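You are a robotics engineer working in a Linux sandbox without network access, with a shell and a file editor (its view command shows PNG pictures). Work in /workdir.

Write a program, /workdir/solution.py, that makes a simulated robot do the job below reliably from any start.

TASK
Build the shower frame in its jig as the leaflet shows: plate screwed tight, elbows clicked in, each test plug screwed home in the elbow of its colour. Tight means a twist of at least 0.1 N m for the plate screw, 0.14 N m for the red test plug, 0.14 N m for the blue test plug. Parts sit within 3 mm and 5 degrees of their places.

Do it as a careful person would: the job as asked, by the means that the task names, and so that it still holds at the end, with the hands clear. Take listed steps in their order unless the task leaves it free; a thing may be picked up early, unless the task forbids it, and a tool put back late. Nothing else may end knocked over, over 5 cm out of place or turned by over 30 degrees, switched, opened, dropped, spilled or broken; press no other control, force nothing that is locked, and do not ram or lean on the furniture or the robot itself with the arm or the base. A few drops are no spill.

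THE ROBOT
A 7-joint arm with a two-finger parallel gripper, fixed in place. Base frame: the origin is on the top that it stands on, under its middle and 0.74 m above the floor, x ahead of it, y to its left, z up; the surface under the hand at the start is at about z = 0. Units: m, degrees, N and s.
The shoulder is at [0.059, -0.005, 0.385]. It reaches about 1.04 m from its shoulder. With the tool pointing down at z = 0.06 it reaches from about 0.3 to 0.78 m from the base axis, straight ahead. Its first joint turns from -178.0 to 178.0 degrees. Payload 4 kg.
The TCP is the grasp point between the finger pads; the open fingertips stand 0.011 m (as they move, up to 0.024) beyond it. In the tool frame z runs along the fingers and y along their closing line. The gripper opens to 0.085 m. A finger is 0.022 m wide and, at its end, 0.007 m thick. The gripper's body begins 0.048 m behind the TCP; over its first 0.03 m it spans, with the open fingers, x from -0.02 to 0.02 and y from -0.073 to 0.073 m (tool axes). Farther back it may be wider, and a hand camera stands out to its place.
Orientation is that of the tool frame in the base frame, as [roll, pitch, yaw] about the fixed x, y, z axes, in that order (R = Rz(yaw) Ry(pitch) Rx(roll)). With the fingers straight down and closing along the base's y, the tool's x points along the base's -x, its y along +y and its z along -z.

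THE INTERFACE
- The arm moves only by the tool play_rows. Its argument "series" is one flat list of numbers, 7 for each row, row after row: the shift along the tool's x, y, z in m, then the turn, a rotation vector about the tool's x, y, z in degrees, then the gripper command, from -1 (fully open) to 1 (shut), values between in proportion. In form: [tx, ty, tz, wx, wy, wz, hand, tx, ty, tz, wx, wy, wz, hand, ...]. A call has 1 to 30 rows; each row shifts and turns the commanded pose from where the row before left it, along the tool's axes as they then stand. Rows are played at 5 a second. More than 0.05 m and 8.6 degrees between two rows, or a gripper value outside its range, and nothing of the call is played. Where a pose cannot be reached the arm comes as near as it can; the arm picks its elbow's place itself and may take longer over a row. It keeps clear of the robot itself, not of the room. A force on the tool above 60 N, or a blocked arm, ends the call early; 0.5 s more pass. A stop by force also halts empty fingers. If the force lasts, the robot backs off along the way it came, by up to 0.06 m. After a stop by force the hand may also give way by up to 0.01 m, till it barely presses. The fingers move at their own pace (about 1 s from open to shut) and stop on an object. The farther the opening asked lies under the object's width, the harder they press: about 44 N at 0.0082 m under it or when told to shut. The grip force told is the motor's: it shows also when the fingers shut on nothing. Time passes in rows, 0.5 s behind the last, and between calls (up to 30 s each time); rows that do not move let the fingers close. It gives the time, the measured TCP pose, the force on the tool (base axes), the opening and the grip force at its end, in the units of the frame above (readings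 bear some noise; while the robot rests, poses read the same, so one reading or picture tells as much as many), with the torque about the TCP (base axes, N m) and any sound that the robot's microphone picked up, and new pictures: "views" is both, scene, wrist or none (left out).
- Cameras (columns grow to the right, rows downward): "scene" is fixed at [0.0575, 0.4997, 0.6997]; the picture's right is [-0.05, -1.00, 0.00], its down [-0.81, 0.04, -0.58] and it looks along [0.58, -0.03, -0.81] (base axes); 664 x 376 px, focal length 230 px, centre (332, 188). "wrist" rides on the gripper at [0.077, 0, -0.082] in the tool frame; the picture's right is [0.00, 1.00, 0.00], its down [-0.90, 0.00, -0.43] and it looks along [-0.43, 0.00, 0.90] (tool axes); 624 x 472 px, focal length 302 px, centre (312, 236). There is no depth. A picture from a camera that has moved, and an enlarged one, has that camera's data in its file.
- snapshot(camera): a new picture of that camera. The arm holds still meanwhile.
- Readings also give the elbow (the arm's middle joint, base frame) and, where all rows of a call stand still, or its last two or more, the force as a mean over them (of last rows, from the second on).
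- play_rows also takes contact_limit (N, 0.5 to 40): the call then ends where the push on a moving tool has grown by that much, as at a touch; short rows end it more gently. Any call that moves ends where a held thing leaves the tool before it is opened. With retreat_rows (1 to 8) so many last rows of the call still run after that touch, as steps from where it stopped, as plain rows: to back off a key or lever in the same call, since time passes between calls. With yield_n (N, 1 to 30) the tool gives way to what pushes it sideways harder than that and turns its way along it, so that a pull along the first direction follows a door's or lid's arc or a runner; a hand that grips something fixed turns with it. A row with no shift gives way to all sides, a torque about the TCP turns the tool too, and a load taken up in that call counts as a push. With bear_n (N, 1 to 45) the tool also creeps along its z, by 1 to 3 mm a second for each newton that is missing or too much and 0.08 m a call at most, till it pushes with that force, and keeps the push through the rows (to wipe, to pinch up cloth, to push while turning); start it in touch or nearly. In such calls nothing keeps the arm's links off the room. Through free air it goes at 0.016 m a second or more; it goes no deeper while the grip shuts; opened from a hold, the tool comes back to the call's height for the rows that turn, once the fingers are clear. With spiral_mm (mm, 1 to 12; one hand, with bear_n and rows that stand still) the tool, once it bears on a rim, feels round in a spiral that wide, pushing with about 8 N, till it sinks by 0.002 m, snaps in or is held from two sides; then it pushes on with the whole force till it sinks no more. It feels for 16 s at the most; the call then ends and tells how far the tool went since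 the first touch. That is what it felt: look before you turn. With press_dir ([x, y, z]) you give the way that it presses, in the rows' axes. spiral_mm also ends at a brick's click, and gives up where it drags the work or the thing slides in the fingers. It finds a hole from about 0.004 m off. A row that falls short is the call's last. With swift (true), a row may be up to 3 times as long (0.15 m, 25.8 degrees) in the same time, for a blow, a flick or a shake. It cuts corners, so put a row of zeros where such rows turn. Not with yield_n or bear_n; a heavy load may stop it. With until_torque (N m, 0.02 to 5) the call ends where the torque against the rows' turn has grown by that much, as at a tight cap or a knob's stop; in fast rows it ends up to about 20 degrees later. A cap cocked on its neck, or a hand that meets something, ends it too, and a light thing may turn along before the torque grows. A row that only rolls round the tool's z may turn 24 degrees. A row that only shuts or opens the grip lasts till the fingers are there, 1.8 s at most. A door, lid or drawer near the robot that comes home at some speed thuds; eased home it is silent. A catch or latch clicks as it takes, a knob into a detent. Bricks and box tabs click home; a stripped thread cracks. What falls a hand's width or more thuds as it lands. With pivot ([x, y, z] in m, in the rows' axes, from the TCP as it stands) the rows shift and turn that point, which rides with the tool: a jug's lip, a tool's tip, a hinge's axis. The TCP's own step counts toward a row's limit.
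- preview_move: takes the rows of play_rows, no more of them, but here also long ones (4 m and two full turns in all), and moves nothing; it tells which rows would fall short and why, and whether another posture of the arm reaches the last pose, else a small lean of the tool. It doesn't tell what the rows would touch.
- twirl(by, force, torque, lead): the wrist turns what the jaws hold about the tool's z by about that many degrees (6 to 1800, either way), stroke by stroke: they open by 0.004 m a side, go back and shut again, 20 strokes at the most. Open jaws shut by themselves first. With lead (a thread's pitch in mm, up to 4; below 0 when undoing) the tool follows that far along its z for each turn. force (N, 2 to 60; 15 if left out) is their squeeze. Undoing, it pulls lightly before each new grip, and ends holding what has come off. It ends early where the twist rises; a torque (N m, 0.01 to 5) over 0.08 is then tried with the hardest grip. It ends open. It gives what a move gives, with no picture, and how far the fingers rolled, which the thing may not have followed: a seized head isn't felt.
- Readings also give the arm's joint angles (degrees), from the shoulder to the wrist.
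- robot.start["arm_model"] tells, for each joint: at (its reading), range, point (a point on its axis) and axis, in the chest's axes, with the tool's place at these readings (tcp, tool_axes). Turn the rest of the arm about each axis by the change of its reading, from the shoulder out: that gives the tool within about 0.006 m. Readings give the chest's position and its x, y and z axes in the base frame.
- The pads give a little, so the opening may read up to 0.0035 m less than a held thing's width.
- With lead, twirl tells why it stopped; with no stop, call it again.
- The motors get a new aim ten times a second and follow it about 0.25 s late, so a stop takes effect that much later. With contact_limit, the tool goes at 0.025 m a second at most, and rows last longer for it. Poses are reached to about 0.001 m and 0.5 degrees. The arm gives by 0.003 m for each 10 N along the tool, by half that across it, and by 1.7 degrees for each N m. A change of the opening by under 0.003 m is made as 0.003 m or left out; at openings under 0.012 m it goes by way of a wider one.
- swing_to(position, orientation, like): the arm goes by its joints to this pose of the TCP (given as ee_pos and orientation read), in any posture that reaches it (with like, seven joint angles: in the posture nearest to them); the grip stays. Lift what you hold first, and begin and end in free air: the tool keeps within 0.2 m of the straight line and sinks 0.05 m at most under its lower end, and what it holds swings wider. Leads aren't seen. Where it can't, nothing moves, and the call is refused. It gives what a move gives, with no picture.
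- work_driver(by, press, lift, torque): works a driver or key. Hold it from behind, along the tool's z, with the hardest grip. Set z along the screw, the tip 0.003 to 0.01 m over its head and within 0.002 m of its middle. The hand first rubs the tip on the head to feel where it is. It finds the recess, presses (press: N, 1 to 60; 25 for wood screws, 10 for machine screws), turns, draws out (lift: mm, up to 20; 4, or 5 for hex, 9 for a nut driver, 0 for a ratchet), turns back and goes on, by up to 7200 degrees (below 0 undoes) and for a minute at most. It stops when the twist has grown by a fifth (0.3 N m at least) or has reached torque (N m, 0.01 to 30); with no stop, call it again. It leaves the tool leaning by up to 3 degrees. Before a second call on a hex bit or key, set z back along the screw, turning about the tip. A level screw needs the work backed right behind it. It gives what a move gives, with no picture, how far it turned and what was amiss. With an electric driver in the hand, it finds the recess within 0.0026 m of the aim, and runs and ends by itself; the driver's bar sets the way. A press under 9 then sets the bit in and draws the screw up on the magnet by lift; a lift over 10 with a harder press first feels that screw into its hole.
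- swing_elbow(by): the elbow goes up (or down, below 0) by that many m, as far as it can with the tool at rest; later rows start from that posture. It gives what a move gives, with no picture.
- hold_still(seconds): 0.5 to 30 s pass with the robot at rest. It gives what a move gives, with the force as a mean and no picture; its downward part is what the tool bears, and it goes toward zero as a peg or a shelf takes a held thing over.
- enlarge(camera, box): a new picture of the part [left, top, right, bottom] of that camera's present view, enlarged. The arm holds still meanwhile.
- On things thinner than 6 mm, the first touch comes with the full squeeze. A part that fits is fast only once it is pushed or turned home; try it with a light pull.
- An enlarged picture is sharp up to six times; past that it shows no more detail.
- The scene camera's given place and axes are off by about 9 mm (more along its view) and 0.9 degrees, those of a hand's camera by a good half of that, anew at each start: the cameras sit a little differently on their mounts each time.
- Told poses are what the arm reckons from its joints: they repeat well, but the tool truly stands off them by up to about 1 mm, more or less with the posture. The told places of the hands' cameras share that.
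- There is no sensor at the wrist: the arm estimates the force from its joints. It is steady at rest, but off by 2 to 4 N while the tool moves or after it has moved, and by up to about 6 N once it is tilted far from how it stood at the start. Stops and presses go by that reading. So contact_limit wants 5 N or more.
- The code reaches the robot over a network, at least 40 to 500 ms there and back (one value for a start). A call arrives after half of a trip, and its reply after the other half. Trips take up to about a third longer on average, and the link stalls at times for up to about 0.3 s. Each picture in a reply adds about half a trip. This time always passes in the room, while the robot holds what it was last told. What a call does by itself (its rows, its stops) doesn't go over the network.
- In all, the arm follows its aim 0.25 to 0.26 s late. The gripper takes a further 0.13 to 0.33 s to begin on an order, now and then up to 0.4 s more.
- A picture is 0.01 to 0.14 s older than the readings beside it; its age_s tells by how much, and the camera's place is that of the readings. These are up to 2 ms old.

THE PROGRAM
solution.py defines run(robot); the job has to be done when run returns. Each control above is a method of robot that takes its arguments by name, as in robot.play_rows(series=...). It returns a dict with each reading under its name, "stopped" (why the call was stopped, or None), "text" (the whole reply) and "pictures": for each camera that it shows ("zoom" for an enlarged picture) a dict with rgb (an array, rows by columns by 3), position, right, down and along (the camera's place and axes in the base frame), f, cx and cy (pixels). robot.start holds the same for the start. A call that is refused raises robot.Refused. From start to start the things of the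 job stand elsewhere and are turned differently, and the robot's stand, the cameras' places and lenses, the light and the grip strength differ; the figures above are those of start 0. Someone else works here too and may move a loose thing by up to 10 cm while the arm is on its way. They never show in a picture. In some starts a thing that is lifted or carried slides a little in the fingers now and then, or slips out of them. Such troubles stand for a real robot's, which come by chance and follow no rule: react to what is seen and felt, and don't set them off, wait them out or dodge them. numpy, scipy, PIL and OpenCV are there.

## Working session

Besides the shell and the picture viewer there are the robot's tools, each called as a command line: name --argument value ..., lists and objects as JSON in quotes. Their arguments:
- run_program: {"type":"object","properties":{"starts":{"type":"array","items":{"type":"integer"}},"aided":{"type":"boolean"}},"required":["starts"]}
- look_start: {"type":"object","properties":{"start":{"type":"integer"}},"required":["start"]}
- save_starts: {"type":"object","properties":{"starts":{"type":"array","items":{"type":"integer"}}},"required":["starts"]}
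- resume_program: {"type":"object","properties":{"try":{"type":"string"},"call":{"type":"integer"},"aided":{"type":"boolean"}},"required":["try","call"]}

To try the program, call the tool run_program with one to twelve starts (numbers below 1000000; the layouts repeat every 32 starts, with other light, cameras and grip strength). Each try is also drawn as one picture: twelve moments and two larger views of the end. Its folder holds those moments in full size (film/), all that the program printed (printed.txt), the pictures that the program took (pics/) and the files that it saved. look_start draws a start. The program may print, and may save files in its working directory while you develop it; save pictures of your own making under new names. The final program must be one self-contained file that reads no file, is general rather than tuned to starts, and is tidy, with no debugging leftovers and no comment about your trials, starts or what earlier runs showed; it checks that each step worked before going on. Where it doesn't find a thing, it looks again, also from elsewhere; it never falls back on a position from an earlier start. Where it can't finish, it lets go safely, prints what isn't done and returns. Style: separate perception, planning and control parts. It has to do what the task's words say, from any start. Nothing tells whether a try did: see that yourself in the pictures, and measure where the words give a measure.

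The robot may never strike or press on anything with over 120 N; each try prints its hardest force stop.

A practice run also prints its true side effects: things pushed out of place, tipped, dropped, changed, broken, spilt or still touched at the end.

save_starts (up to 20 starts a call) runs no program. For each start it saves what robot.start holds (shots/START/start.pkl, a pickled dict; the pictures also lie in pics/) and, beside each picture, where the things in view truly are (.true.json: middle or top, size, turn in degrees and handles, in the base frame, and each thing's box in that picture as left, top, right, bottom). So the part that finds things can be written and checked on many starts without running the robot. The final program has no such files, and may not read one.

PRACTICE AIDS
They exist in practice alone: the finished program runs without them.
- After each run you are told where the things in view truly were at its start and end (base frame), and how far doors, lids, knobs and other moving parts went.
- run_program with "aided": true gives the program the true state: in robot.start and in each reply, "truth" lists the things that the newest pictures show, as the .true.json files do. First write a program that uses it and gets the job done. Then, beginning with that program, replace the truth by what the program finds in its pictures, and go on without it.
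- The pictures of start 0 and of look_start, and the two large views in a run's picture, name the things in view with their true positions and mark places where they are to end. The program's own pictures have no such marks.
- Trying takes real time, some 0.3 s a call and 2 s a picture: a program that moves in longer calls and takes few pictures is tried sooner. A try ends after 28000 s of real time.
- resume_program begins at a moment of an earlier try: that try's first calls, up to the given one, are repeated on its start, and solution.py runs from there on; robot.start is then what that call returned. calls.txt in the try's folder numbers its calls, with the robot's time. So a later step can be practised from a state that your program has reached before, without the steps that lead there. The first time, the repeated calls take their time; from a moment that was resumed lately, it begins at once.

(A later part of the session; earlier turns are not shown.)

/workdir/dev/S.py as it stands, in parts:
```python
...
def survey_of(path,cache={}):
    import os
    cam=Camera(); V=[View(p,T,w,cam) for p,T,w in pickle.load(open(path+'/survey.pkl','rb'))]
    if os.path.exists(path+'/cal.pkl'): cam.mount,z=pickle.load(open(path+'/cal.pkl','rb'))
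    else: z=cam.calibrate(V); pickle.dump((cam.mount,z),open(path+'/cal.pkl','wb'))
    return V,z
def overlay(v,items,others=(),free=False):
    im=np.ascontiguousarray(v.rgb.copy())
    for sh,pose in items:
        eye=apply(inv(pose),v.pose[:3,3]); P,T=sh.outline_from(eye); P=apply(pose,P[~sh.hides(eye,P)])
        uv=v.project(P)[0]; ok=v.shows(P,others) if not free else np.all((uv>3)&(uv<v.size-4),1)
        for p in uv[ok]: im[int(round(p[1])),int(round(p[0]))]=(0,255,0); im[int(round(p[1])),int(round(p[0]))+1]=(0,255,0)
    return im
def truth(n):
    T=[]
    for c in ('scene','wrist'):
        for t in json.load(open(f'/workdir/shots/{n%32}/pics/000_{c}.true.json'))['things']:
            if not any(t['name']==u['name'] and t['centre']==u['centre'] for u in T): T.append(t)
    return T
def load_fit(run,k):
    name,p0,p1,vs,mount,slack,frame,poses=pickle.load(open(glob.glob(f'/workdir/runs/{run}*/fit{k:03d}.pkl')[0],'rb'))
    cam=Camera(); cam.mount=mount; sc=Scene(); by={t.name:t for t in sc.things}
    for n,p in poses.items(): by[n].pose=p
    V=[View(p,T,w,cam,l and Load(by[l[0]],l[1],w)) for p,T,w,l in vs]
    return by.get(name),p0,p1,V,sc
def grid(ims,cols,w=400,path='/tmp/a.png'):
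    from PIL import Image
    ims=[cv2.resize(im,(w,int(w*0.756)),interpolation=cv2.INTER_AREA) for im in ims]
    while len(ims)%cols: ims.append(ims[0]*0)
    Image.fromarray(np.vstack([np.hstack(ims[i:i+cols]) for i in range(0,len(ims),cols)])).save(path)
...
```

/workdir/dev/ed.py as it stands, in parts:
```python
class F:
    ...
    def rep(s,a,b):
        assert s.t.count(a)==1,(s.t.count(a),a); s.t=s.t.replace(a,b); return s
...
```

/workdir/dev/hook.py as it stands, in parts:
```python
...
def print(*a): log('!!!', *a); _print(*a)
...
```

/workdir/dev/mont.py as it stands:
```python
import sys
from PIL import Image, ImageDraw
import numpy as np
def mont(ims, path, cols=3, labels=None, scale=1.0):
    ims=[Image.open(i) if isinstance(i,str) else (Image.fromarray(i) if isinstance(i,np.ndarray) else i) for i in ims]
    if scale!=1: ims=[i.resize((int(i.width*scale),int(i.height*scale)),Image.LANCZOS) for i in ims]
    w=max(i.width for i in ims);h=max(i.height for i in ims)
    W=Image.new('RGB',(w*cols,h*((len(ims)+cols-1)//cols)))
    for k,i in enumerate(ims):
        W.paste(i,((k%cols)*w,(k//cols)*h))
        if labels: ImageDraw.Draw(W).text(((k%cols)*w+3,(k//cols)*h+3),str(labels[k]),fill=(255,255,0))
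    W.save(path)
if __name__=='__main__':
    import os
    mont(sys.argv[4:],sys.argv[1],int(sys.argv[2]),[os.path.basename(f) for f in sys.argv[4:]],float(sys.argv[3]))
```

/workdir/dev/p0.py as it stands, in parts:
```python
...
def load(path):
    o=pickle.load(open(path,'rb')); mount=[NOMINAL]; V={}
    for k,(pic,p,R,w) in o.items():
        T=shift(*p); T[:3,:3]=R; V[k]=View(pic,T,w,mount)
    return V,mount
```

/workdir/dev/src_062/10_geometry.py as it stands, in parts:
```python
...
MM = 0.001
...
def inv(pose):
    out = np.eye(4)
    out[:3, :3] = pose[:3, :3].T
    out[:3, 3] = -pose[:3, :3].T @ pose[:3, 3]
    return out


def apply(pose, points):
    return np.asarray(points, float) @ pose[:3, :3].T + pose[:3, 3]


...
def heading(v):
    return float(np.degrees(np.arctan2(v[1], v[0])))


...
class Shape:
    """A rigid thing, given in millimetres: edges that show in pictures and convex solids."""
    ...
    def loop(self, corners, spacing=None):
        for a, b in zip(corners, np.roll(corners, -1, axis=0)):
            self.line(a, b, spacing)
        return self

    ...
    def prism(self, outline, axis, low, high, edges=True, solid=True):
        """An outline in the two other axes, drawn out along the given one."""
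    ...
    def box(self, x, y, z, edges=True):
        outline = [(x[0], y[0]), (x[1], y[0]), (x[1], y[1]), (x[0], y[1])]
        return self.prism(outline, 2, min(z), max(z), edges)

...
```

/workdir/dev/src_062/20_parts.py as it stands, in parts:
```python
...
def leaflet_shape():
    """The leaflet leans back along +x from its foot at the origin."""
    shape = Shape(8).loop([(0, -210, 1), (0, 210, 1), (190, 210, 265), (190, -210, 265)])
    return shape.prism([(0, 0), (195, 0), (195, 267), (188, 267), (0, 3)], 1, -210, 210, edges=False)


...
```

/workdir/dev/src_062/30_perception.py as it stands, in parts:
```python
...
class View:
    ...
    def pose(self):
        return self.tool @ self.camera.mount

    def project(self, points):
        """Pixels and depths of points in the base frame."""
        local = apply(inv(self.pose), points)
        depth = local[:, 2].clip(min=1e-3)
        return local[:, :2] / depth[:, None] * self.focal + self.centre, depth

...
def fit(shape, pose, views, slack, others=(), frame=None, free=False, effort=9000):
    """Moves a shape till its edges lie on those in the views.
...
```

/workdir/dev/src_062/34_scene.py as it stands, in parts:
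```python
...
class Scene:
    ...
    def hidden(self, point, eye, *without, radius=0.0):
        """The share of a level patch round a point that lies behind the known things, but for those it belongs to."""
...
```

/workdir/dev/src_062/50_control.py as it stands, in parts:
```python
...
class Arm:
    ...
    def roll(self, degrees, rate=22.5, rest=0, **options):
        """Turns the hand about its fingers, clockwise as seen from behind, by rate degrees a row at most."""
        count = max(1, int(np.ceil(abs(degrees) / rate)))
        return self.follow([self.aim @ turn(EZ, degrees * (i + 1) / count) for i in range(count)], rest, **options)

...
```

```bash
cd /workdir && cat > /tmp/o.py <<'E'
import sys; sys.path.insert(0,'/workdir/dev')
from S import *
ims=[]
for k in (74,75,76,77,84,85):
    th,p0,p1,V,sc=load_fit('067_start288',k)
    v=V[0]
    im=overlay(v,[(sc.leaflet.shape,sc.leaflet.pose),(th.shape,p0)],free=True)
    print(k,th.name,p0[:3,3]*1e3,'eye',v.pose[:3,3]*1e3,'leaf',sc.leaflet.pose[:3,3]*1e3,heading(sc.leaflet.pose[:3,0]),'hid',sc.hidden(apply(p0,(0,0,-.006)),v.pose[:3,3],th))
    ims.append(im)
grid(ims,3,520)
E
python /tmp/o.py
```

```text
74 second plate screw [563.5  -83.7    4.97] eye [559.54 -27.51 151.45] leaf [527.14 160.67   1.46] -0.008646619999007158 hid 0.0
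75 second plate screw [563.69 -83.55   5.25] eye [561.04  -8.91 134.65] leaf [527.14 160.67   1.46] -0.008646619999007158 hid 0.0
76 second plate screw [563.5  -83.75   5.4 ] eye [ 594.04 -203.42  191.82] leaf [527.14 160.67   1.46] -0.008646619999007158 hid 0.0
77 second plate screw [563.37 -83.08   5.2 ] eye [562.63  -8.53 134.86] leaf [527.14 160.67   1.46] -0.008646619999007158 hid 0.0
84 second plate screw [574.3  -71.77   5.49] eye [582.96 -26.56 174.92] leaf [527.14 160.67   1.46] -0.008646619999007158 hid 0.0
85 screw stand [480.    39.44  -1.11] eye [474.92  91.49 179.21] leaf [527.14 160.67   1.46] -0.008646619999007158 hid 0.0
```

View /tmp/a.png

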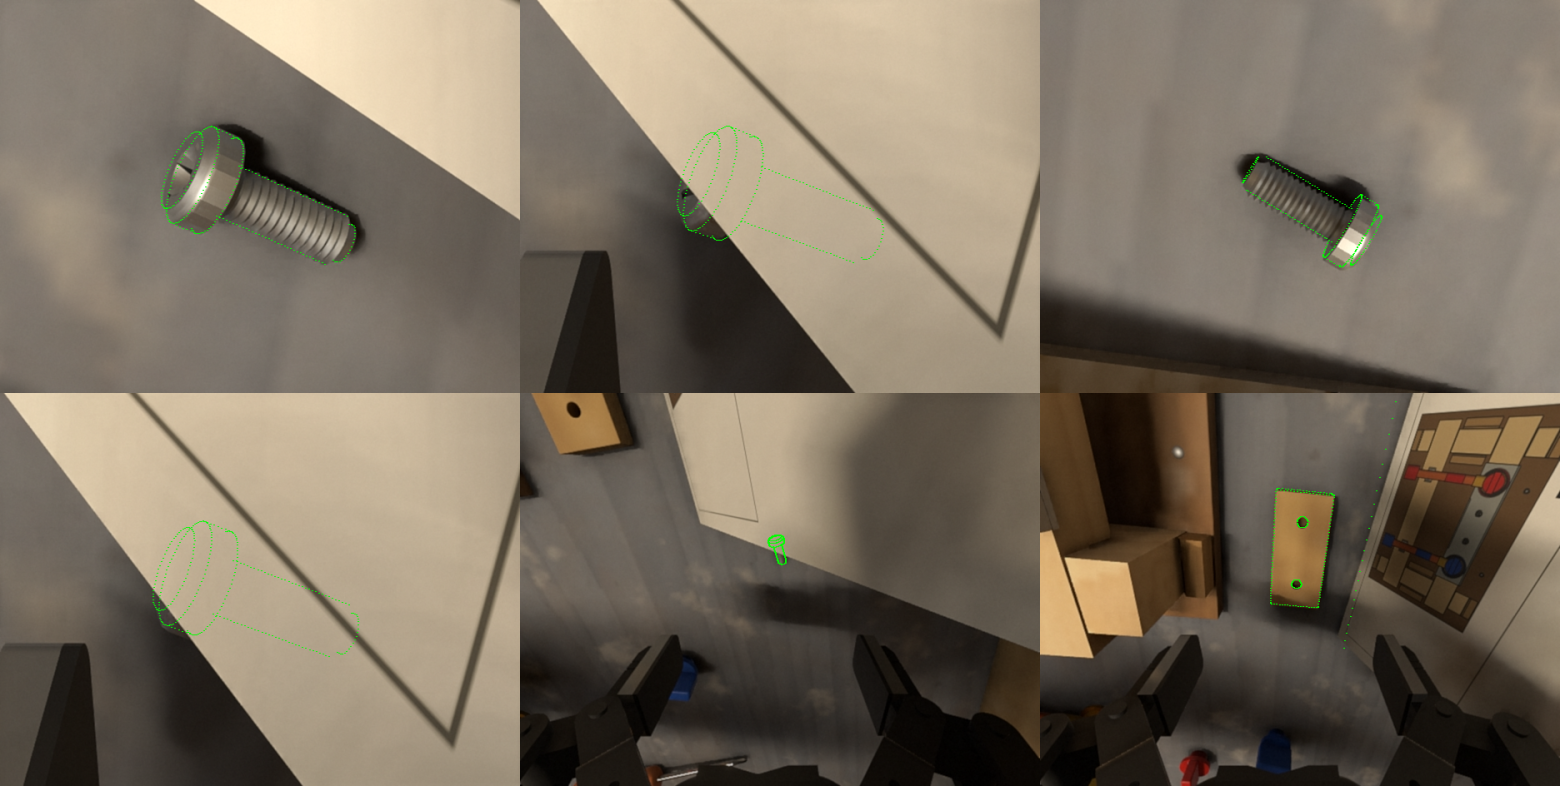

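```bash
cd /workdir && sed -n 1,104p src/20_parts.py | grep -n "class Shape" -A5 | head; grep -n "class Shape" -A120 src/10_geometry.py | sed -n 1,140p; sed -n 38,44p src/22_patterns.py; grep "truth" runs/067_start288/log.txt | grep -o "leaflet[^;]*;" | uniq -c
```

```text
117:class Shape:
118-    """A rigid thing, given in millimetres: edges that show in pictures and convex solids."""
119-
120-    def __init__(self, spacing=3.0):
121-        self.spacing = spacing
122-        self.points, self.tangents = np.zeros((0, 3)), np.zeros((0, 3))
123-        self.rods, self.solids, self.corners = [], [], []
124-
125-    def line(self, a, b, spacing=None):
126-        a, b = np.array(a, float), np.array(b, float)
127-        count = max(1, round(np.linalg.norm(b - a) / (spacing or self.spacing)))
128-        share = (np.arange(count)[:, None] + 0.5) / count
129-        return self._edges(a + share * (b - a), np.tile(unit(b - a), (count, 1)))
130-
131-    def loop(self, corners, spacing=None):
132-        for a, b in zip(corners, np.roll(corners, -1, axis=0)):
133-            self.line(a, b, spacing)
134-        return self
135-
136-    def circle(self, centre, radius, axis=2, spacing=None):
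137-        count = max(12, int(2 * np.pi * radius / (spacing or self.spacing)))
138-        out = self._ring(count, axis)
139-        return self._edges(np.array(centre) + radius * out, np.cross(np.eye(3)[axis], out))
140-
141-    def prism(self, outline, axis, low, high, edges=True, solid=True):
142-        """An outline in the two other axes, drawn out along the given one."""
143-        ends = [np.insert(np.array(outline, float), axis, end, axis=1) for end in (low, high)]
144-        if edges:
145-            self.loop(ends[0]).loop(ends[1])
146-            for a, b in zip(*ends):
147-                self.line(a, b)
148-        if solid:
149-            normals = unit(np.cross(np.roll(ends[0], -1, axis=0) - ends[0], np.eye(3)[axis]))
150-            normals *= np.sign(np.sum(normals * (ends[0] - ends[0].mean(0)), axis=1))[:, None]
151-            offsets = np.r_[np.sum(normals * ends[0], axis=1), high, -low]
152-            self.solids.append((np.vstack([normals, np.eye(3)[axis], -np.eye(3)[axis]]), offsets * MM))
153-            self.corners.append(np.vstack(ends) * MM)
154-        return self
155-
156-    def box(self, x, y, z, edges=True):
157-        outline = [(x[0], y[0]), (x[1], y[0]), (x[1], y[1]), (x[0], y[1])]
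158-        return self.prism(outline, 2, min(z), max(z), edges)
159-
160-    def rod(self, centre, radius, axis, low, high, rims=(0, 1), solid=True):
161-        """A cylinder along an axis, round the centre given in the two other axes."""
162-        ends = [np.insert(np.array(centre, float), axis, end) for end in (low, high)]
163-        for i in rims:
164-            self.circle(ends[i], radius, axis)
165-        count = max(1, round((high - low) / self.spacing))
166-        share = (np.arange(count)[:, None] + 0.5) / count
167-        self.rods.append(((ends[0] + share * (ends[1] - ends[0])) * MM, np.eye(3)[axis], radius * MM))
168-        if solid:
169-            outline = np.delete(self._ring(12, axis), axis, axis=1) * radius + centre
170-            self.prism(outline, axis, low, high, edges=False)
171-        return self
172-
173-    def outline_from(self, eye):
174-        """Edge points and their tangents, with the flanks of the cylinders as seen from eye."""
175-        points, tangents = [self.points], [self.tangents]
176-        for spine, axis, radius in self.rods:
177-            to_eye = eye - spine[0]
178-            to_eye = to_eye - axis * (to_eye @ axis)
179-            near = radius / max(np.linalg.norm(to_eye), 1e-9)
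180-            if near < 0.8:
181-                for side in (-1, 1):
182-                    out = near * unit(to_eye) + side * np.sqrt(1 - near ** 2) * np.cross(axis, unit(to_eye))
183-                    points.append(spine + radius * out)
184-                    tangents.append(np.tile(axis, (len(spine), 1)))
185-        return np.vstack(points), np.vstack(tangents)
186-
187-    def entry(self, eye, rays, grow=0.0):
188-        """How many times its length each ray from eye runs till it enters the shape (all in the shape's axes)."""
189-        nearest = np.full(len(rays), np.inf)
190-        for normals, offsets in self.solids:
191-            rate = rays @ normals.T
192-            rate[np.abs(rate) < 1e-12] = 1e-12
193-            share = (offsets + grow - normals @ eye) / rate
194-            enter, leave = np.where(rate < 0, share, 0).max(1), np.where(rate > 0, share, np.inf).min(1)
195-            nearest = np.where(enter < leave, np.minimum(nearest, enter), nearest)
196-        return nearest
197-
198-    def hides(self, eye, points, grow=-0.25 * MM):
199-        """Which points lie behind or in the shape as seen from eye."""
200-        return self.entry(eye, points - eye, grow) < 1
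201-
202-    def distance(self, points):
203-        """About how far each point lies outside the shape (below zero: inside)."""
204-        return np.min([(points @ normals.T - offsets).max(1) for normals, offsets in self.solids], axis=0)
205-
206-    @functools.cached_property
207-    def bounds(self):
208-        corners = np.vstack(self.corners)
209-        return corners.min(0), corners.max(0)
210-
211-    @functools.cached_property
212-    def probes(self):
213-        """Points along the edges of the solids, with which to feel for collisions."""
214-        points = []
215-        for corners in self.corners:
216-            ends = corners.reshape(2, -1, 3)
217-            partners = np.vstack([np.roll(ends, 1, axis=1).reshape(-1, 3), ends[1]])
218-            for a, b in zip(np.vstack([corners, ends[0]]), partners):
219-                length = np.linalg.norm(b - a)
220-                points.append(np.linspace(a, b, 2 + int(length / max(8 * MM, length / 25))))
221-        return np.unique(np.vstack(points).round(5), axis=0)
222-
223-    @functools.cached_property
224-    def filling(self):
225-        """A few hundred points spread evenly through the shape."""
226-        points = np.random.default_rng(0).uniform(*self.bounds, (20000, 3))
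227-        return points[self.distance(points) < -0.6 * MM][:300]
228-
229-    @functools.cached_property
230-    def faces(self):
231-        """The outward normals of the convex hull, each divided by its face's distance from the middle of mass."""
232-        planes = ConvexHull(np.vstack(self.corners) - self.filling.mean(0)).equations
233-        return planes[:, :3] / -planes[:, 3:]
234-
235-    def toppled(self, ups):
236-        """The directions of the shape that end upward when it is let go on a level top with the given ones upward."""
237-        for _ in range(8):
def leaflet_pattern():
    pattern = [patch("paper", 6, 0.5, (4, 8), (-204, 204), (2, 15)),
               patch("paper", 6, -0.5, (-12, -6), (-204, 204), (2, 15))]
    for s in SIDES:
        pattern += [patch("paper", 18, 0.25, (6, 20), (s * 200, s * 205), (3, 2)),
                    patch("paper", 18, -0.25, (6, 20), (s * 215, s * 222), (3, 2))]
    return pattern
      6 leaflet [0.623, 0.16, 0.133] -90.0 t0;
      1 leaflet [0.639, 0.166, 0.133] -94.0 t0;
```

```bash
cd /workdir && cat > /tmp/o.py <<'E'
import sys; sys.path.insert(0,'/workdir/dev')
from S import *
V,z=survey_of('/workdir/runs/067_start288')
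th,p0,p1,V2,sc=load_fit('067_start288',84)
L=sc.leaflet.pose
C=np.array([(0,-210,1),(0,210,1),(190,210,265),(190,-210,265)])*MM
ims=[]
for v in V+V2:
    P=apply(L,np.vstack([np.linspace(a,b,120) for a,b in zip(C,np.roll(C,-1,0))]))
    uv,d=v.project(P)[:2]
    ok=np.all((uv>3)&(uv<v.size-4),1)&(apply(inv(v.pose),P)[:,2]>0.02)
    if ok.sum()>60:
        im=v.rgb.copy()
        for p in uv[ok]: im[int(round(p[1])),int(round(p[0]))]=(0,255,0)
        ims.append(im)
print(len(ims)); grid(ims[:9],3,624)
E
python /tmp/o.py
```

```text
9
```

View /tmp/a.png

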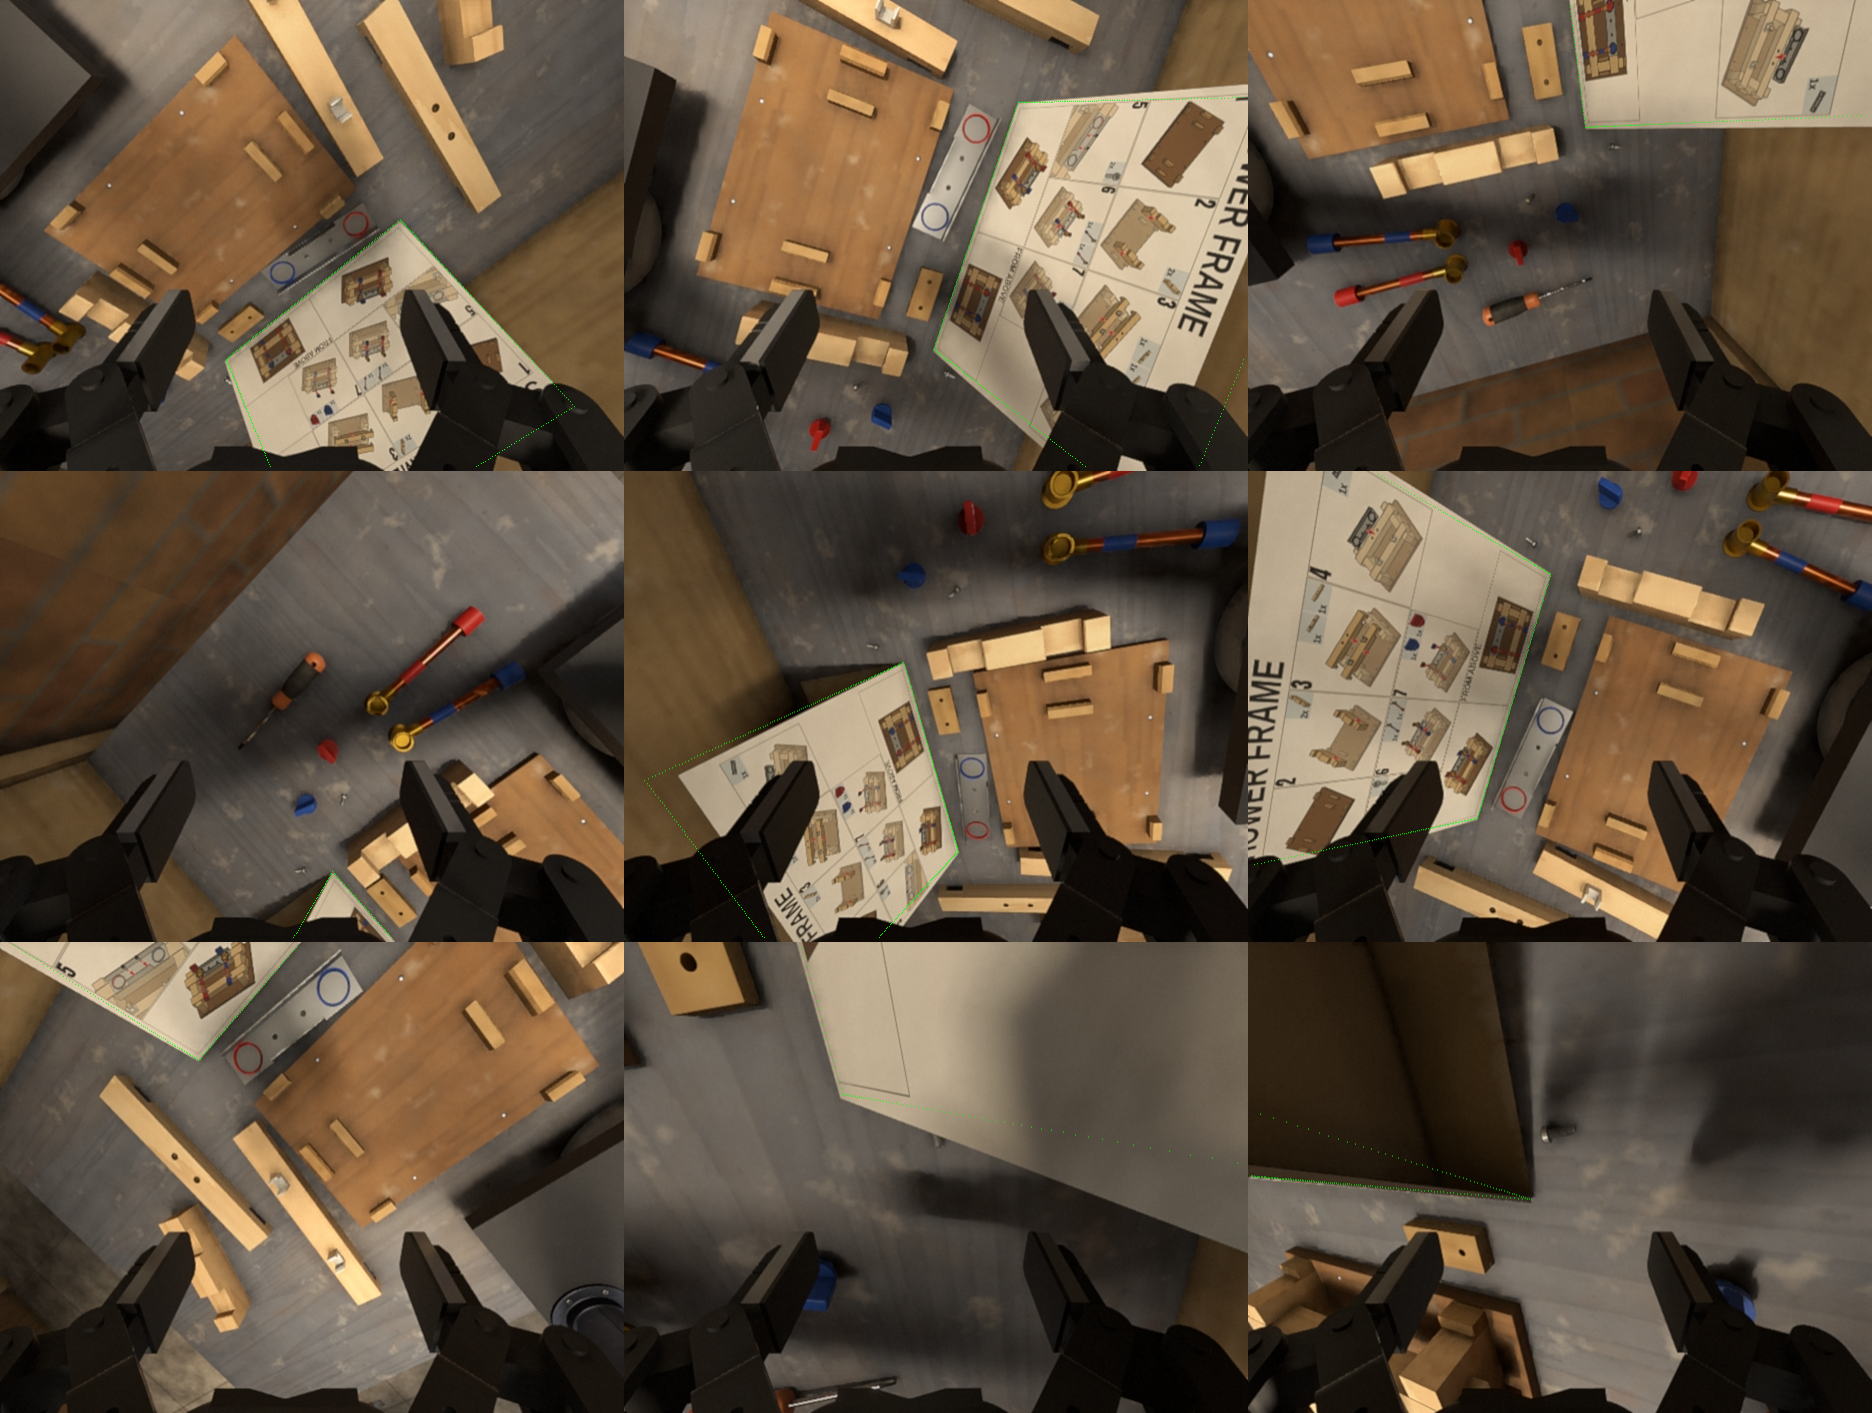

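```bash
cd /workdir && grep -n "^def fit" -A48 src/30_perception.py | head -75; cat > /tmp/o.py <<'E'
import sys; sys.path.insert(0,'/workdir/dev')
from S import *
for run in ('067_start288','067_start282','067_start258','067_start290','067_start310','067_start278'):
    V,z=survey_of('/workdir/runs/'+run)
    th,p0,p1,V2,sc=load_fit(run,10)
    L=sc.leaflet.pose
    res=[]
    for dx in range(80,200,5):
        sh=Shape(4).loop([(0, -210, 1), (0, 210, 1), (dx, 210, 265), (dx, -210, 265)]).box((0,1),(0,1),(0,1),False)
        f=fit(sh,L,V,(3*MM,3*MM,0,0,0,0.5),[])
        res.append((round(f.support,2),dx,f.count,(f.pose[:3,3]*1e3).round(1).tolist()))
    print(run,(L[:3,3]*1e3).round(1),sorted(res)[::-1][:3],[r for r in res if r[1]==190])
E
python /tmp/o.py
```

```text
218:def fit(shape, pose, views, slack, others=(), frame=None, free=False, effort=9000):
219-    """Moves a shape till its edges lie on those in the views.
220-
221-    slack tells how far it may be off: three shifts and three turns (degrees) in the frame, which is the
222-    shape's own unless given. The support is the share of the edge points in sight that found an edge.
223-    """
224-    frame = pose if frame is None else frame
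225-    slack = np.r_[slack[:3], np.radians(slack[3:])]
226-    arms = apply(inv(frame) @ pose, np.vstack([shape.points, *[rod[0] for rod in shape.rods]]))
227-    levers = np.r_[1, 1, 1, [np.delete(np.abs(arms), i, 1).max() for i in range(3)]]
228-    loose, total, window = slack > 0, np.zeros(6), slack.copy()
229-    for _ in range(6):
230-        place = frame @ twist(total)
231-        span = np.linalg.norm(window * levers)
232-        edges = gather_edges(shape, place @ inv(frame) @ pose, views, place, span + 1 * MM, others, free)
233-        if not edges:
234-            return Fit(pose, 0.0, 0)
235-        motion, offsets, strengths, pixel = edges
236-        fine = np.hypot(0.7 * pixel, 0.15 * MM)
237-        blur = max(np.median(fine), (window * levers).max() / 12)
238-        while np.prod(2 * grid_steps(window * levers, blur) + 1) > effort:
239-            blur *= 1.1
240-        change = search_grid(motion, offsets, strengths, window, levers, blur)
241-        for width in np.geomspace(blur, blur / 3, 6):
242-            width = np.maximum(fine, width)
243-            pull = strengths * np.exp(-0.5 * ((offsets - (motion @ change)[:, None]) / width[:, None]) ** 2)
244-            nearest = np.take_along_axis(offsets, pull.argmax(1)[:, None], 1)[:, 0]
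245-            weights, prior = pull.max(1) / width ** 2 / 4, 1 / slack[loose] ** 2
246-            normal = motion[:, loose].T @ (motion[:, loose] * weights[:, None]) + np.diag(prior)
247-            change[loose] = np.linalg.solve(normal, motion[:, loose].T @ (weights * nearest) - prior * total[loose])
248-        total += change
249-        if blur <= np.median(fine) and np.abs(change * levers).max() < np.median(fine):
250-            break
251-        window = np.minimum(window, (2.5 * blur if blur > np.median(fine) else 0) / levers)
252-    return Fit(frame @ twist(total) @ inv(frame) @ pose, float(pull.max(1).mean()), len(pixel))
067_start288 [527.1 160.7   1.5] [(0.69, 145, 1233, [527.1, 159.1, 1.5]), (0.66, 150, 1229, [526.9, 159.3, 1.5]), (0.65, 140, 1248, [527.1, 159.0, 1.5])] [(0.54, 190, 1171, [527.2, 161.5, 1.5])]Traceback (most recent call last):
  File "/tmp/o.py", line 10, in <module>
    f=fit(sh,L,V,(3*MM,3*MM,0,0,0,0.5),[])
  File "<string>", line 688, in fit
  File "<string>", line 60, in inv
TypeError: 'NoneType' object is not subscriptable
```

```bash
cd /workdir && for r in runs/067_* runs/063_* runs/065_*; do echo -n "$r: "; grep -m1 "^   leaflet" $r/log.txt; done; cat > /tmp/o.py <<'E'
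import sys; sys.path.insert(0,'/workdir/dev')
from S import *
from multiprocessing import Pool
def one(run):
    V,z=survey_of('/workdir/runs/'+run)
    n=int(run.split('start')[1])
    t=[t for t in truth(n) if t['name']=='leaflet']
    for f in sorted(glob.glob(f'/workdir/runs/{run}/fit*.pkl')):
        poses=pickle.load(open(f,'rb'))[-1]
        if poses and poses.get('leaflet') is not None: break
    else: return run,'none'
    L=poses['leaflet']
    res=[]
    for dx in range(125,170,3):
      for dz in (255,260,265,270):
        sh=Shape(6).loop([(0, -210, 1), (0, 210, 1), (dx, 210, dz), (dx, -210, dz)]).box((0,1),(0,1),(0,1),False)
        f=fit(sh,L,V,(3*MM,3*MM,0,0,0,0.5),[])
        res.append((round(f.support,3),dx,dz,(f.pose[:2,3]*1e3).round(1).tolist()))
    return run,sorted(res)[::-1][:3],t and (t[0]['centre'],t[0]['size'],t[0]['yaw'])
with Pool(6) as p:
    for r in p.map(one,[d.split('/')[-1] for d in sorted(glob.glob('/workdir/runs/067_*'))]): print(r)
E
nproc; OMP_NUM_THREADS=1 timeout 550 python /tmp/o.py
```

```text
runs/067_start256:    leaflet (527.3 161.0 1.0 y-0.03 t0.0) 
runs/067_start258:    leaflet (546.8 216.2 -0.2 y45.03 t0.0) 
runs/067_start278:    leaflet (538.5 66.5 1.5 y0.09 t0.0) 
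runs/067_start282:    leaflet (539.0 -34.4 0.6 y0.02 t0.0) 
runs/067_start288:    leaflet (527.1 160.7 1.5 y-0.01 t0.0) 
runs/067_start290:    leaflet (549.6 216.2 -1.2 y45.11 t0.0) 
runs/067_start310:    leaflet (539.1 64.7 -0.4 y-0.12 t0.0) 
runs/067_start320:    leaflet (528.0 161.7 0.4 y-0.11 t0.0) 
runs/067_start322:    leaflet (548.7 214.7 0.1 y45.02 t0.0) 
runs/067_start342:    leaflet (539.0 65.0 0.5 y-0.03 t0.0) 
runs/067_start352:    leaflet (527.5 162.1 -0.6 y-0.04 t0.0) 
runs/067_start354:    leaflet (546.6 212.6 0.9 y44.92 t0.0) 
runs/063_start242:    leaflet (536.8 214.8 0.7 y0.07 t0.0) 
runs/063_start246:    leaflet (539.3 65.3 -0.4 y0.06 t0.0) 
runs/065_start246: 2
('067_start256', [(0.689, 149, 265, [527.1, 159.8]), (0.668, 149, 270, [527.2, 159.6]), (0.661, 146, 270, [527.3, 159.6])], ([0.623, 0.16, 0.133], [0.42, 0.193, 0.265], -90.0))
('067_start258', [(0.673, 143, 260, [546.3, 216.6]), (0.664, 149, 270, [546.3, 216.5]), (0.664, 146, 270, [546.4, 216.6])], ([0.615, 0.283, 0.133], [0.42, 0.193, 0.265], -45.0))
('067_start278', [(0.769, 149, 270, [538.4, 64.8]), (0.753, 149, 265, [538.2, 64.9]), (0.751, 143, 260, [538.5, 64.8])], ([0.634, 0.065, 0.133], [0.42, 0.193, 0.265], -90.0))
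('067_start282', [(0.705, 149, 270, [538.9, -34.9]), (0.693, 146, 265, [538.9, -34.9]), (0.692, 146, 270, [539.0, -34.9])], ([0.634, -0.035, 0.133], [0.42, 0.193, 0.265], -90.0))
('067_start288', [(0.703, 149, 265, [526.9, 159.2]), (0.699, 149, 270, [527.0, 159.1]), (0.696, 143, 260, [527.0, 159.1])], ([0.623, 0.16, 0.133], [0.42, 0.193, 0.265], -90.0))
('067_start290', [(0.778, 143, 270, [548.3, 217.3]), (0.764, 146, 270, [548.3, 217.3]), (0.763, 140, 260, [548.3, 217.3])], ([0.615, 0.283, 0.133], [0.42, 0.193, 0.265], -45.0))
('067_start310', [(0.771, 149, 270, [539.0, 64.1]), (0.758, 146, 270, [539.1, 64.0]), (0.752, 146, 265, [539.0, 64.1])], ([0.634, 0.065, 0.133], [0.42, 0.193, 0.265], -90.0))
('067_start320', [(0.82, 149, 270, [527.8, 159.8]), (0.802, 146, 265, [527.9, 159.8]), (0.799, 149, 265, [527.7, 159.9])], ([0.623, 0.16, 0.133], [0.42, 0.193, 0.265], -90.0))
('067_start322', [(0.807, 146, 270, [547.9, 215.3]), (0.802, 140, 260, [547.9, 215.3]), (0.799, 143, 265, [547.9, 215.3])], ([0.615, 0.283, 0.133], [0.42, 0.193, 0.265], -45.0))
('067_start342', [(0.824, 149, 270, [538.9, 64.7]), (0.806, 146, 265, [538.9, 64.7]), (0.797, 146, 270, [539.0, 64.7])], ([0.634, 0.065, 0.133], [0.42, 0.193, 0.265], -90.0))
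('067_start352', [(0.687, 143, 270, [527.3, 159.4]), (0.663, 146, 270, [527.3, 159.2]), (0.657, 149, 270, [527.3, 158.9])], ([0.623, 0.16, 0.133], [0.42, 0.193, 0.265], -90.0))
('067_start354', [(0.799, 146, 265, [545.8, 213.6]), (0.787, 149, 265, [545.8, 213.3]), (0.784, 152, 270, [545.8, 213.3])], ([0.615, 0.283, 0.133], [0.42, 0.193, 0.265], -45.0))grep: runs/065_start246/log.txt: No such file or directory
```

```bash
cd /workdir && grep -l "LAYOUTS" dev/*.py | xargs ls -lt | head -12; python - <<'E'
import pickle
B,L=pickle.load(open('/workdir/dev/layouts.pkl','rb'))
print(len(L), sorted({int(k.split('start')[1])%32 for k in L}))
print(list(B.keys()))
E
cat dev/ed.py; sed -n 1,127p src/70_job.py
```

```text
-rw-r--r-- 1 agent agent 1224 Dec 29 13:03 dev/t76.py
-rw-r--r-- 1 agent agent 1242 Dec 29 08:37 dev/t60.py
-rw-r--r-- 1 agent agent 1014 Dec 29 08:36 dev/t61.py
-rw-r--r-- 1 agent agent 1505 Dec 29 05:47 dev/t47.py
-rw-r--r-- 1 agent agent 2643 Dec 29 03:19 dev/t40.py
-rw-r--r-- 1 agent agent 3795 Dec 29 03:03 dev/S.py
-rw-r--r-- 1 agent agent 2264 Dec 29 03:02 dev/t28.py
68 [0, 1, 2, 3, 4, 5, 6, 7, 8, 9, 10, 11, 12, 13, 14, 15, 16, 17, 18, 19, 20, 21, 22, 23, 24, 25, 26, 27, 28, 29, 30, 31]
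['mount', 'reach', 'lens', 'aim', 'load', 'i']
class F:
    def __init__(s,p): s.p='/workdir/'+p; s.t=open(s.p).read()
    def rep(s,a,b):
        assert s.t.count(a)==1,(s.t.count(a),a); s.t=s.t.replace(a,b); return s
    def sub(s,a,b,new):
        i=s.t.index(a); j=s.t.index(b,i) if b else len(s.t); s.t=s.t[:i]+new+s.t[j:]; return s
    def __enter__(s): return s
    def __exit__(s,*a):
        if a[0] is None: open(s.p,'w').write(s.t)


# =============================================================================
# The job, in the leaflet's order
# =============================================================================

SCREW_TWIST, PLUG_TWIST = 0.1, 0.3
SCREW_OPENING = 15 * MM


def either_way(pose):
    return [pose, pose @ turn(EZ, 180)]


def round_about(*radii):
    """Offsets at which to try for a hole: the middle, and then rings round it."""
    return [(0, 0)] + [(radius * np.cos(angle), radius * np.sin(angle)) for ring, radius in enumerate(radii)
                       for angle in np.linspace(0, 2 * np.pi, 5 + 3 * ring)[:-1] + ring]


class Builder(Handler):
    """The steps of the job. Each starts with an empty hand and may be begun anew after a Trouble."""

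    def install(self, thing, grasps, seats, guides, height, entry, tries, peeks=(), snug=None, above=1.5 * MM):
        """Takes a part to one of its seats() and sees that it sits there."""
        number = self.fetch(thing, grasps, seats())
        self.line_up(lambda: seats()[number], height, guides, peeks)
        place = self.lower(seats()[number], entry, tries, above=above)
        if snug is not None:
            self.arm.move(shift(*snug) @ place @ inv(self.load.hold), 0.002)
        self.let_go()
        thing.pose = place
        if not self.sits(thing):
            raise Trouble(f"the {thing.name} doesn't sit in its place")

    def sits(self, thing):
        """Whether a part is seen level and at its height, close to where it should be."""
        place = thing.pose
        thing.lost = not self.refit(thing, self.views_round(thing.middle, 0.15 + 0.5 * thing.size, 2, 25), 4, 3, tilt=1.5)
        off = apply(thing.pose, thing.shape.probes) - apply(place, thing.shape.probes)
        thing.lost |= off[:, 2].max() > 5.5 * MM or np.hypot(*off.mean(0)[:2]) > 4 * MM
        if not thing.lost:
            thing.pose = flat(*thing.pose[:2, 3], place[2, 3], heading(thing.pose[:3, 0]))
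        return not thing.lost

    def fit_stud(self, stud, side):
        jig = self.scene.jig
        self.install(stud, stud_grasps(), lambda: either_way(jig.pose @ shift(0, side * 135 * MM, 15 * MM)),
                     [jig], 0.04, 0.022, round_about(1.5), [jig.pose[:3, 1] * -side * 0.065 + (0, 0, 0.015)],
                     snug=jig.pose[:3, :3] @ (1.6, 1.6, 0) * MM, above=3 * MM)

    def fit_noggin(self, noggin, side):
        scene = self.scene

        def seats():
            ends = []
            for stud in scene.studs:
                far = np.sign(stud.pose[:3, 0] @ scene.jig.pose[:3, 0])
                ends.append(apply(stud.pose, (far * side * 60 * MM, 0, 31 * MM)))
            return either_way(flat(*np.mean(ends, axis=0), heading(ends[1] - ends[0])))

        tries = [(x, 0) for x in (0, 0.6, -0.6, 1.2, -1.2, 1.8, -1.8)]
        peeks = [scene.jig.pose[:3, 1] * s * 0.09 + (0, 0, 0.03) for s in SIDES]
        self.install(noggin, noggin_grasps(noggin.shape), seats, scene.studs, 0.045, 0.035, tries, peeks, above=7 * MM)

    def plate_seat(self):
        scene = self.scene
        return min(either_way(scene.drilled_noggin.pose @ shift(z=32 * MM)),
                   key=lambda pose: pose[:3, 0] @ scene.jig.pose[:3, 1])

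    def fit_plate(self):
        scene = self.scene
        self.install(scene.plate, plate_grasps(), lambda: [self.plate_seat()], [scene.drilled_noggin], 0.02, 0.005,
                     [(0, 0)], [scene.jig.pose[:3, 0] * -0.06 + (0, 0, 0.03)], above=3.5 * MM)

    def plate_error(self):
        """Looks at the plate on its noggin. Returns how far the worse of its rings lies off its place."""
        plate = self.scene.plate
        plate.pose = flat(*plate.pose[:2, 3], self.plate_seat()[2, 3], heading(plate.pose[:3, 0]))
        views = [self.look_down_at(plate.middle, 0.22)]
        if not (self.refit(plate, views, 4, 0) or self.refit(plate, self.views_round(plate.middle, 0.25), 9, 0)):
            self.hunt(plate)
        self.refit(self.scene.drilled_noggin, views, 2, 0)
        rings = [(side * 75 * MM, 0, 0) for side in SIDES]
        return np.linalg.norm(apply(plate.pose, rings) - apply(self.plate_seat(), rings), axis=1).max()

    def square_plate(self):
        """Sees that the loose plate lies square over its holes; if it doesn't, slides it there."""
        arm, plate = self.arm, self.scene.plate
        for tries in range(4):
            error, seat = self.plate_error(), self.plate_seat()
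            if error < 1.35 * MM or tries == 3:
                break
            if error > 0.025 or angle_between(plate.pose[:3, 2], EZ) > 3:
                self.fit_plate()
                continue
            grasp = min(pinches([(0, 0, 3, 0, 0)], 52), key=lambda grasp: self.reach.strain(seat @ grasp.tool))
            tool = flat(*plate.pose[:2, 3], seat[2, 3], heading(plate.pose[:3, 0])) @ grasp.tool
            arm.grip(66 * MM)
            self.travel(shift(z=0.03) @ tool)
            arm.settle(shift(z=0.02) @ tool)
            if arm.move(tool, 0.004, contact_limit=8):
                arm.grip(0)
                arm.move(seat @ grasp.tool, 0.001, rest=1)
                arm.grip(66 * MM)
                plate.pose = seat
            arm.move(shift(z=0.04) @ arm.aim, 0.015)
        if error > 3.5 * MM:
            raise Trouble("the mixer plate lies askew")

    def stand_screw(self, screw):
        """Takes a lying screw slantwise and lets it down into a hole of the stand."""
        stand = self.scene.stand

        def seats():
            return [stand.pose @ flat(x * MM, 0, 28 * MM, yaw) for x in (-22, 22) for yaw in range(0, 360, 15)]

        if stand.pose is None or not self.refit(stand, [self.look_down_at(stand.middle, 0.18)], 4):
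            self.hunt(stand)
        number = self.fetch(screw, slanted_screw_grasps(), seats(), feel=True)
        self.line_up(lambda: seats()[number], 8 * MM, [stand])
        seat = seats()[number]
        tips = apply(seat @ inv(self.load.hold), hand_shape(0.011).probes)[:, 2].min() - stand.pose[2, 3] - 15 * MM
        self.lower(shift(z=-tips) @ seat, 6 * MM + tips, round_about(1.6, 3), 6, 2.5 * MM)
        self.let_go(3 * MM)
        screw.pose = flat(*seat[:2, 3], stand.pose[2, 3] + 23 * MM, 0)
```

```bash
cd /workdir && cat dev/t76.py dev/t60.py dev/t40.py; grep -n "def hand_shape" -B3 -A28 src/20_parts.py
```

```text
# all steps on all layouts with perfect perception, screws at random yaws
from t18 import *
runs=sorted({int(k[9:])%32:k for k in LAYOUTS}.items())
part=int(sys.argv[1]); rng=np.random.default_rng(part)
for n,run in runs[part::2]:
    st,sc,pl=load_state(run,1)
    if any(t.pose is None for t in sc.things if t not in sc.screws): print(n,run,'missing'); continue
    for s,p in zip(sc.screws,st['specks'] if 'specks' in st else []): pass
    try: scr=[t for t in truth(n) if t['name']=='plate screw']
    except Exception: scr=[]
    for s,t in zip(sc.screws,scr): s.pose=lying_screw(*t['centre'][:2],sc.level,rng.uniform(0,360))
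    for s in sc.screws:
        if s.pose is None: s.pose=random_spot(sc,s,lying_screw(0,0,0,0))
    b=Fake(sc,pl,st); b.arm.swings=0; S.fit=nofit; out=[]; t0=time.process_time()
    b.clamp_plate=lambda s: None
    for i,(name,step) in enumerate(b.steps()):
        if 1<=i<=17:
            b.notes=[]
            try: step()
            except Exception as e: out.append(f'FAIL{i} {e!r}'); break
            finally: out+= [f'{i}:{x[:24]}' for x in b.notes if 'JUMP' in x or 'drag' in x or 'hunt' in x]
    print(n,len(scr),' '.join(out)[:200],f'cpu{time.process_time()-t0:.0f}',flush=True)
# which grasps the nominal steps use, per layout
from t18 import *
runs=sorted({int(k[9:])%32:k for k in LAYOUTS}.items())
part=int(sys.argv[1]); last=int(sys.argv[2])
class F2(Fake):
    def lift(s, thing, grasp, height):
        Fake.lift(s,thing,grasp,height); s.notes.pop()
        s.notes.append(f"{thing.name.split()[0]}:L{np.degrees(np.arcsin(grasp.tool[2,0])):.0f}"+(f"A{np.degrees(np.arcsin(grasp.askew[1,2])):.0f}" if abs(grasp.askew[1,2])>1e-6 else '')+f"x{grasp.tool[0,3]*1e3:.0f}z{apply(grasp.tool,(0,0,fingertip(grasp.width)))[2]*1e3:.0f}e{s.planner.effort(s.arm.pose):.1f}")
for n,run in [r for r in runs if len(sys.argv)<4 or str(r[0]) in sys.argv[3:]][part::2]:
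    st,sc,pl=load_state(run,1)
    if any(t.pose is None for t in sc.things if t not in sc.screws): print(n,run,'missing'); continue
    b=F2(sc,pl,st); b.arm.swings=0; S.fit=nofit; out=[]; t0=time.process_time()
    for i,(name,step) in enumerate(b.steps()):
        if 1<=i<=last:
            b.notes=[]
            try: step()
            except Exception as e: out.append(f'FAIL{i} {e!r}'); break
            finally: out+= [x for x in b.notes]
    print(n,run[-3:],f'jy{sc.jig.pose[1,3]*1e3:.0f}',' '.join(out),f'cpu{time.process_time()-t0:.0f}',flush=True)
# tumbled parts on the bench, with perfect perception
from t18 import *
import collections as C
seed=int(sys.argv[1]); rng=np.random.default_rng(seed); np.random.seed(seed); import t18; t18.rng=rng
runs=list({int(k[9:])%32:k for k in LAYOUTS}.values())
_route=Planner.route; NW=[]
def route(s,start,joints,goal,opening,load):
    try: return _route(s,start,joints,goal,opening,load)
    except NoWay:
        if load or sys._getframe(2).f_code.co_name=='approach': NW.append(1); pickle.dump((run,{t.name:t.pose for t in s.scene.things},start,joints,goal,opening,load and (load.thing.name,load.hold,load.width)),open(f'/tmp/nw_{seed}_{k}.pkl','wb'))
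        raise
Planner.route=route
kinds=sys.argv[3:] or ['stud','noggin','plate','elbow','plug']
for k in range(int(sys.argv[2])):
    run=runs[rng.integers(len(runs))]; kind=kinds[k%len(kinds)]
    st,sc,pl=load_state(run,1)
    if any(t.pose is None for t in sc.things if t not in sc.screws): continue
    b=Fake(sc,pl,st); b.arm.swings=0; i={'stud':1,'noggin':3,'plate':5,'elbow':13,'plug':15}[kind]
    J=sc.jig.pose
    for t,x,y,z,yaw,when in [(sc.studs[0],0,-135,15,0,1),(sc.studs[1],0,135,15,0,2),(sc.drilled_noggin,60,0,46,90,3),(sc.clip_noggin,-60,0,46,90,4),(sc.plate,60,0,78,-90,5),(sc.elbows['red'],60,75,81,180,13),(sc.elbows['blue'],60,-75,81,180,14)]:
        if when<i: t.pose=J@flat(x*MM,y*MM,z*MM,yaw)
    t={'stud':sc.studs[0],'noggin':sc.drilled_noggin,'plate':sc.plate,'elbow':sc.elbows['red'],'plug':sc.plugs['red']}[kind]
    while True:
        up=t.shape.toppled(unit(rng.normal(0,1,3)))
        if angle_between(up,EZ)>15 and (abs(up[0])<0.9 or kind=='plug'): break
    rest=stood_on(up); rest=shift(*-apply(rest,t.shape.filling.mean(0))[:2],-apply(rest,t.shape.probes)[:,2].min())@rest
    if k%3==0: rest=np.eye(4); up=EZ
    while True:
        t.pose=random_spot(sc,t,rest,0.0005); near=[o.name for o in sc.things if o is not t and o.pose is not None and distance_between(t.shape,t.pose,o.shape,o.pose,0.05)<0.008]
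        if near and np.hypot(*t.middle[:2])>0.28 and not (sc.leaflet.shape.distance(apply(inv(sc.leaflet.pose),[t.middle*(1,1,0)+0.002*EZ]))<0).any(): break
    print(near,end=' '); t0=time.process_time(); mid=t.middle
    print(run,kind,f't{angle_between(up,EZ):.0f}',(mid[:2]*1e3).round(),end=' ')
    ok=play(b,i,i,False) if 0 else None
    S.fit=nofit
    try: b.steps()[i][1](); res='ok'
    except Exception as e: res='FAIL '+repr(e)+str([f.name for f in traceback.extract_tb(e.__traceback__)][2:])
    print(res,f'cpu{time.process_time()-t0:.0f}',' '.join(n.replace('lift ','').replace('down ','') for n in b.notes if n!='hunt'),flush=True)
133-
134-
135-@functools.lru_cache(maxsize=64)
136:def hand_shape(opening, whole=False):
137-    """The fingers in the tool frame, or the whole hand with its cameras and the wrist."""
138-    half, tip = opening / MM / 2, fingertip(opening) / MM
139-    shape = Shape().box((-20, 20), (-38, 38), (-80, -48 if whole else -60), False)
140-    for s in SIDES:
141-        shape.box((-11, 11), sorted((s * half, s * (half + 7))), (tip - 38, tip), False)
142-        for rib in ([(6, 3.5), (11.3, 6), (13.2, 14), (13.2, 46), (6, 46)], [(6, 17), (12, 17), (28, 46), (6, 46)]):
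143-            shape.prism([(s * (half + y), tip - z) for y, z in rib], 0, -8, 8, edges=False)
144-        links = [(half + 1, tip - 48), (half + 3, tip - 38), (half + 14, tip - 38), (half + 32, tip - 48),
145-                 (min(half + 58, 73), -75), (8, -80)]
146-        shape.prism([(s * y, z) for y, z in links], 0, -20, 20, edges=False)
147-    if whole:
148-        shape.rod((0, 0), 39, 2, -125, -76, ()).rod((0, 0), 47, 2, -350, -125, ())
149-        shape.box((55, 99), (-18, 18), (-115, -66), False).box((28, 74), (-48, 48), (-178, -113), False)
150-        shape.box((-68, -30), (-22, 22), (-117, -62), False)
151-    return shape
152-
153-
154-def pad_edges(opening):
155-    """The crisp edges of the two finger pads in the tool frame."""
156-    shape, half, tip = Shape(0.8), opening / MM / 2, fingertip(opening) / MM
157-    for s in SIDES:
158-        shape.line((-11, s * half, tip - 30), (-11, s * half, tip - 6))
159-        shape.line((-5, s * half, tip), (5, s * half, tip))
160-        shape.line((11, s * (half + 1.52), tip - 35), (11, s * (half + 1.52), tip - 6))
161-        shape.line((11, s * (half + 6.53), tip - 33), (11, s * (half + 6.53), tip - 6))
162-        shape.line((11, s * (half + 2.5), tip - 37.5), (11, s * (half + 6), tip - 37.5), 0.3)
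163-    return shape
```

```bash
cd /workdir/dev && cat > _e.py <<'E'
from ed import F
with F('src/20_parts.py') as f:
    f.rep('''    """The leaflet leans back along +x from its foot at the origin."""
    shape = Shape(8).loop([(0, -210, 1), (0, 210, 1), (190, 210, 265), (190, -210, 265)])
    return shape.prism([(0, 0), (195, 0), (195, 267), (188, 267), (0, 3)], 1, -210, 210, edges=False)''',
'''    """The leaflet leans back along +x from its foot at the origin, on a prop behind it."""
    shape = Shape(8).loop([(0, -210, 1), (0, 210, 1), (147, 210, 265), (147, -210, 265)])
    return shape.prism([(0, 0), (195, 0), (195, 267), (146, 267), (0, 3)], 1, -210, 210, edges=False)''')
E
python _e.py && cat > /tmp/o.py <<'E'
import sys; sys.path.insert(0,'/workdir/dev')
from S import *
ims=[]
def draw(v,sc):
    L=sc.leaflet.pose
    C=np.array([(0,-210,1),(0,210,1),(147,210,265),(147,-210,265)])*MM
    P=apply(L,np.vstack([np.linspace(a,b,200) for a,b in zip(C,np.roll(C,-1,0))]+[np.linspace(C[3],(0.193,-.21,0),200),np.linspace(C[0],(0.193,-.21,0),200)]))
    uv=v.project(P)[0]
    ok=np.all((uv>3)&(uv<v.size-4),1)&(apply(inv(v.pose),P)[:,2]>0.02)
    im=v.rgb.copy()
    for p in uv[ok]: im[int(round(p[1])),int(round(p[0])):int(round(p[0]))+2]=(0,255,0)
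    return im
V,z=survey_of('/workdir/runs/067_start288')
for k in (75,84):
    th,p0,p1,V2,sc=load_fit('067_start288',k)
    sc.leaflet.pose[1,3]=0.1592
    ims+=[draw(v,sc) for v in V2]
    print([sc.hidden(apply(p0,(0,0,-.006)),v.pose[:3,3],th) for v in V2])
ims+=[draw(v,sc) for v in (V[2],V[7],V[8])]
grid(ims[:6],3,520)
E
python /tmp/o.py
```

```text
[np.float64(1.0)]
[np.float64(1.0), np.float64(0.0)]
```

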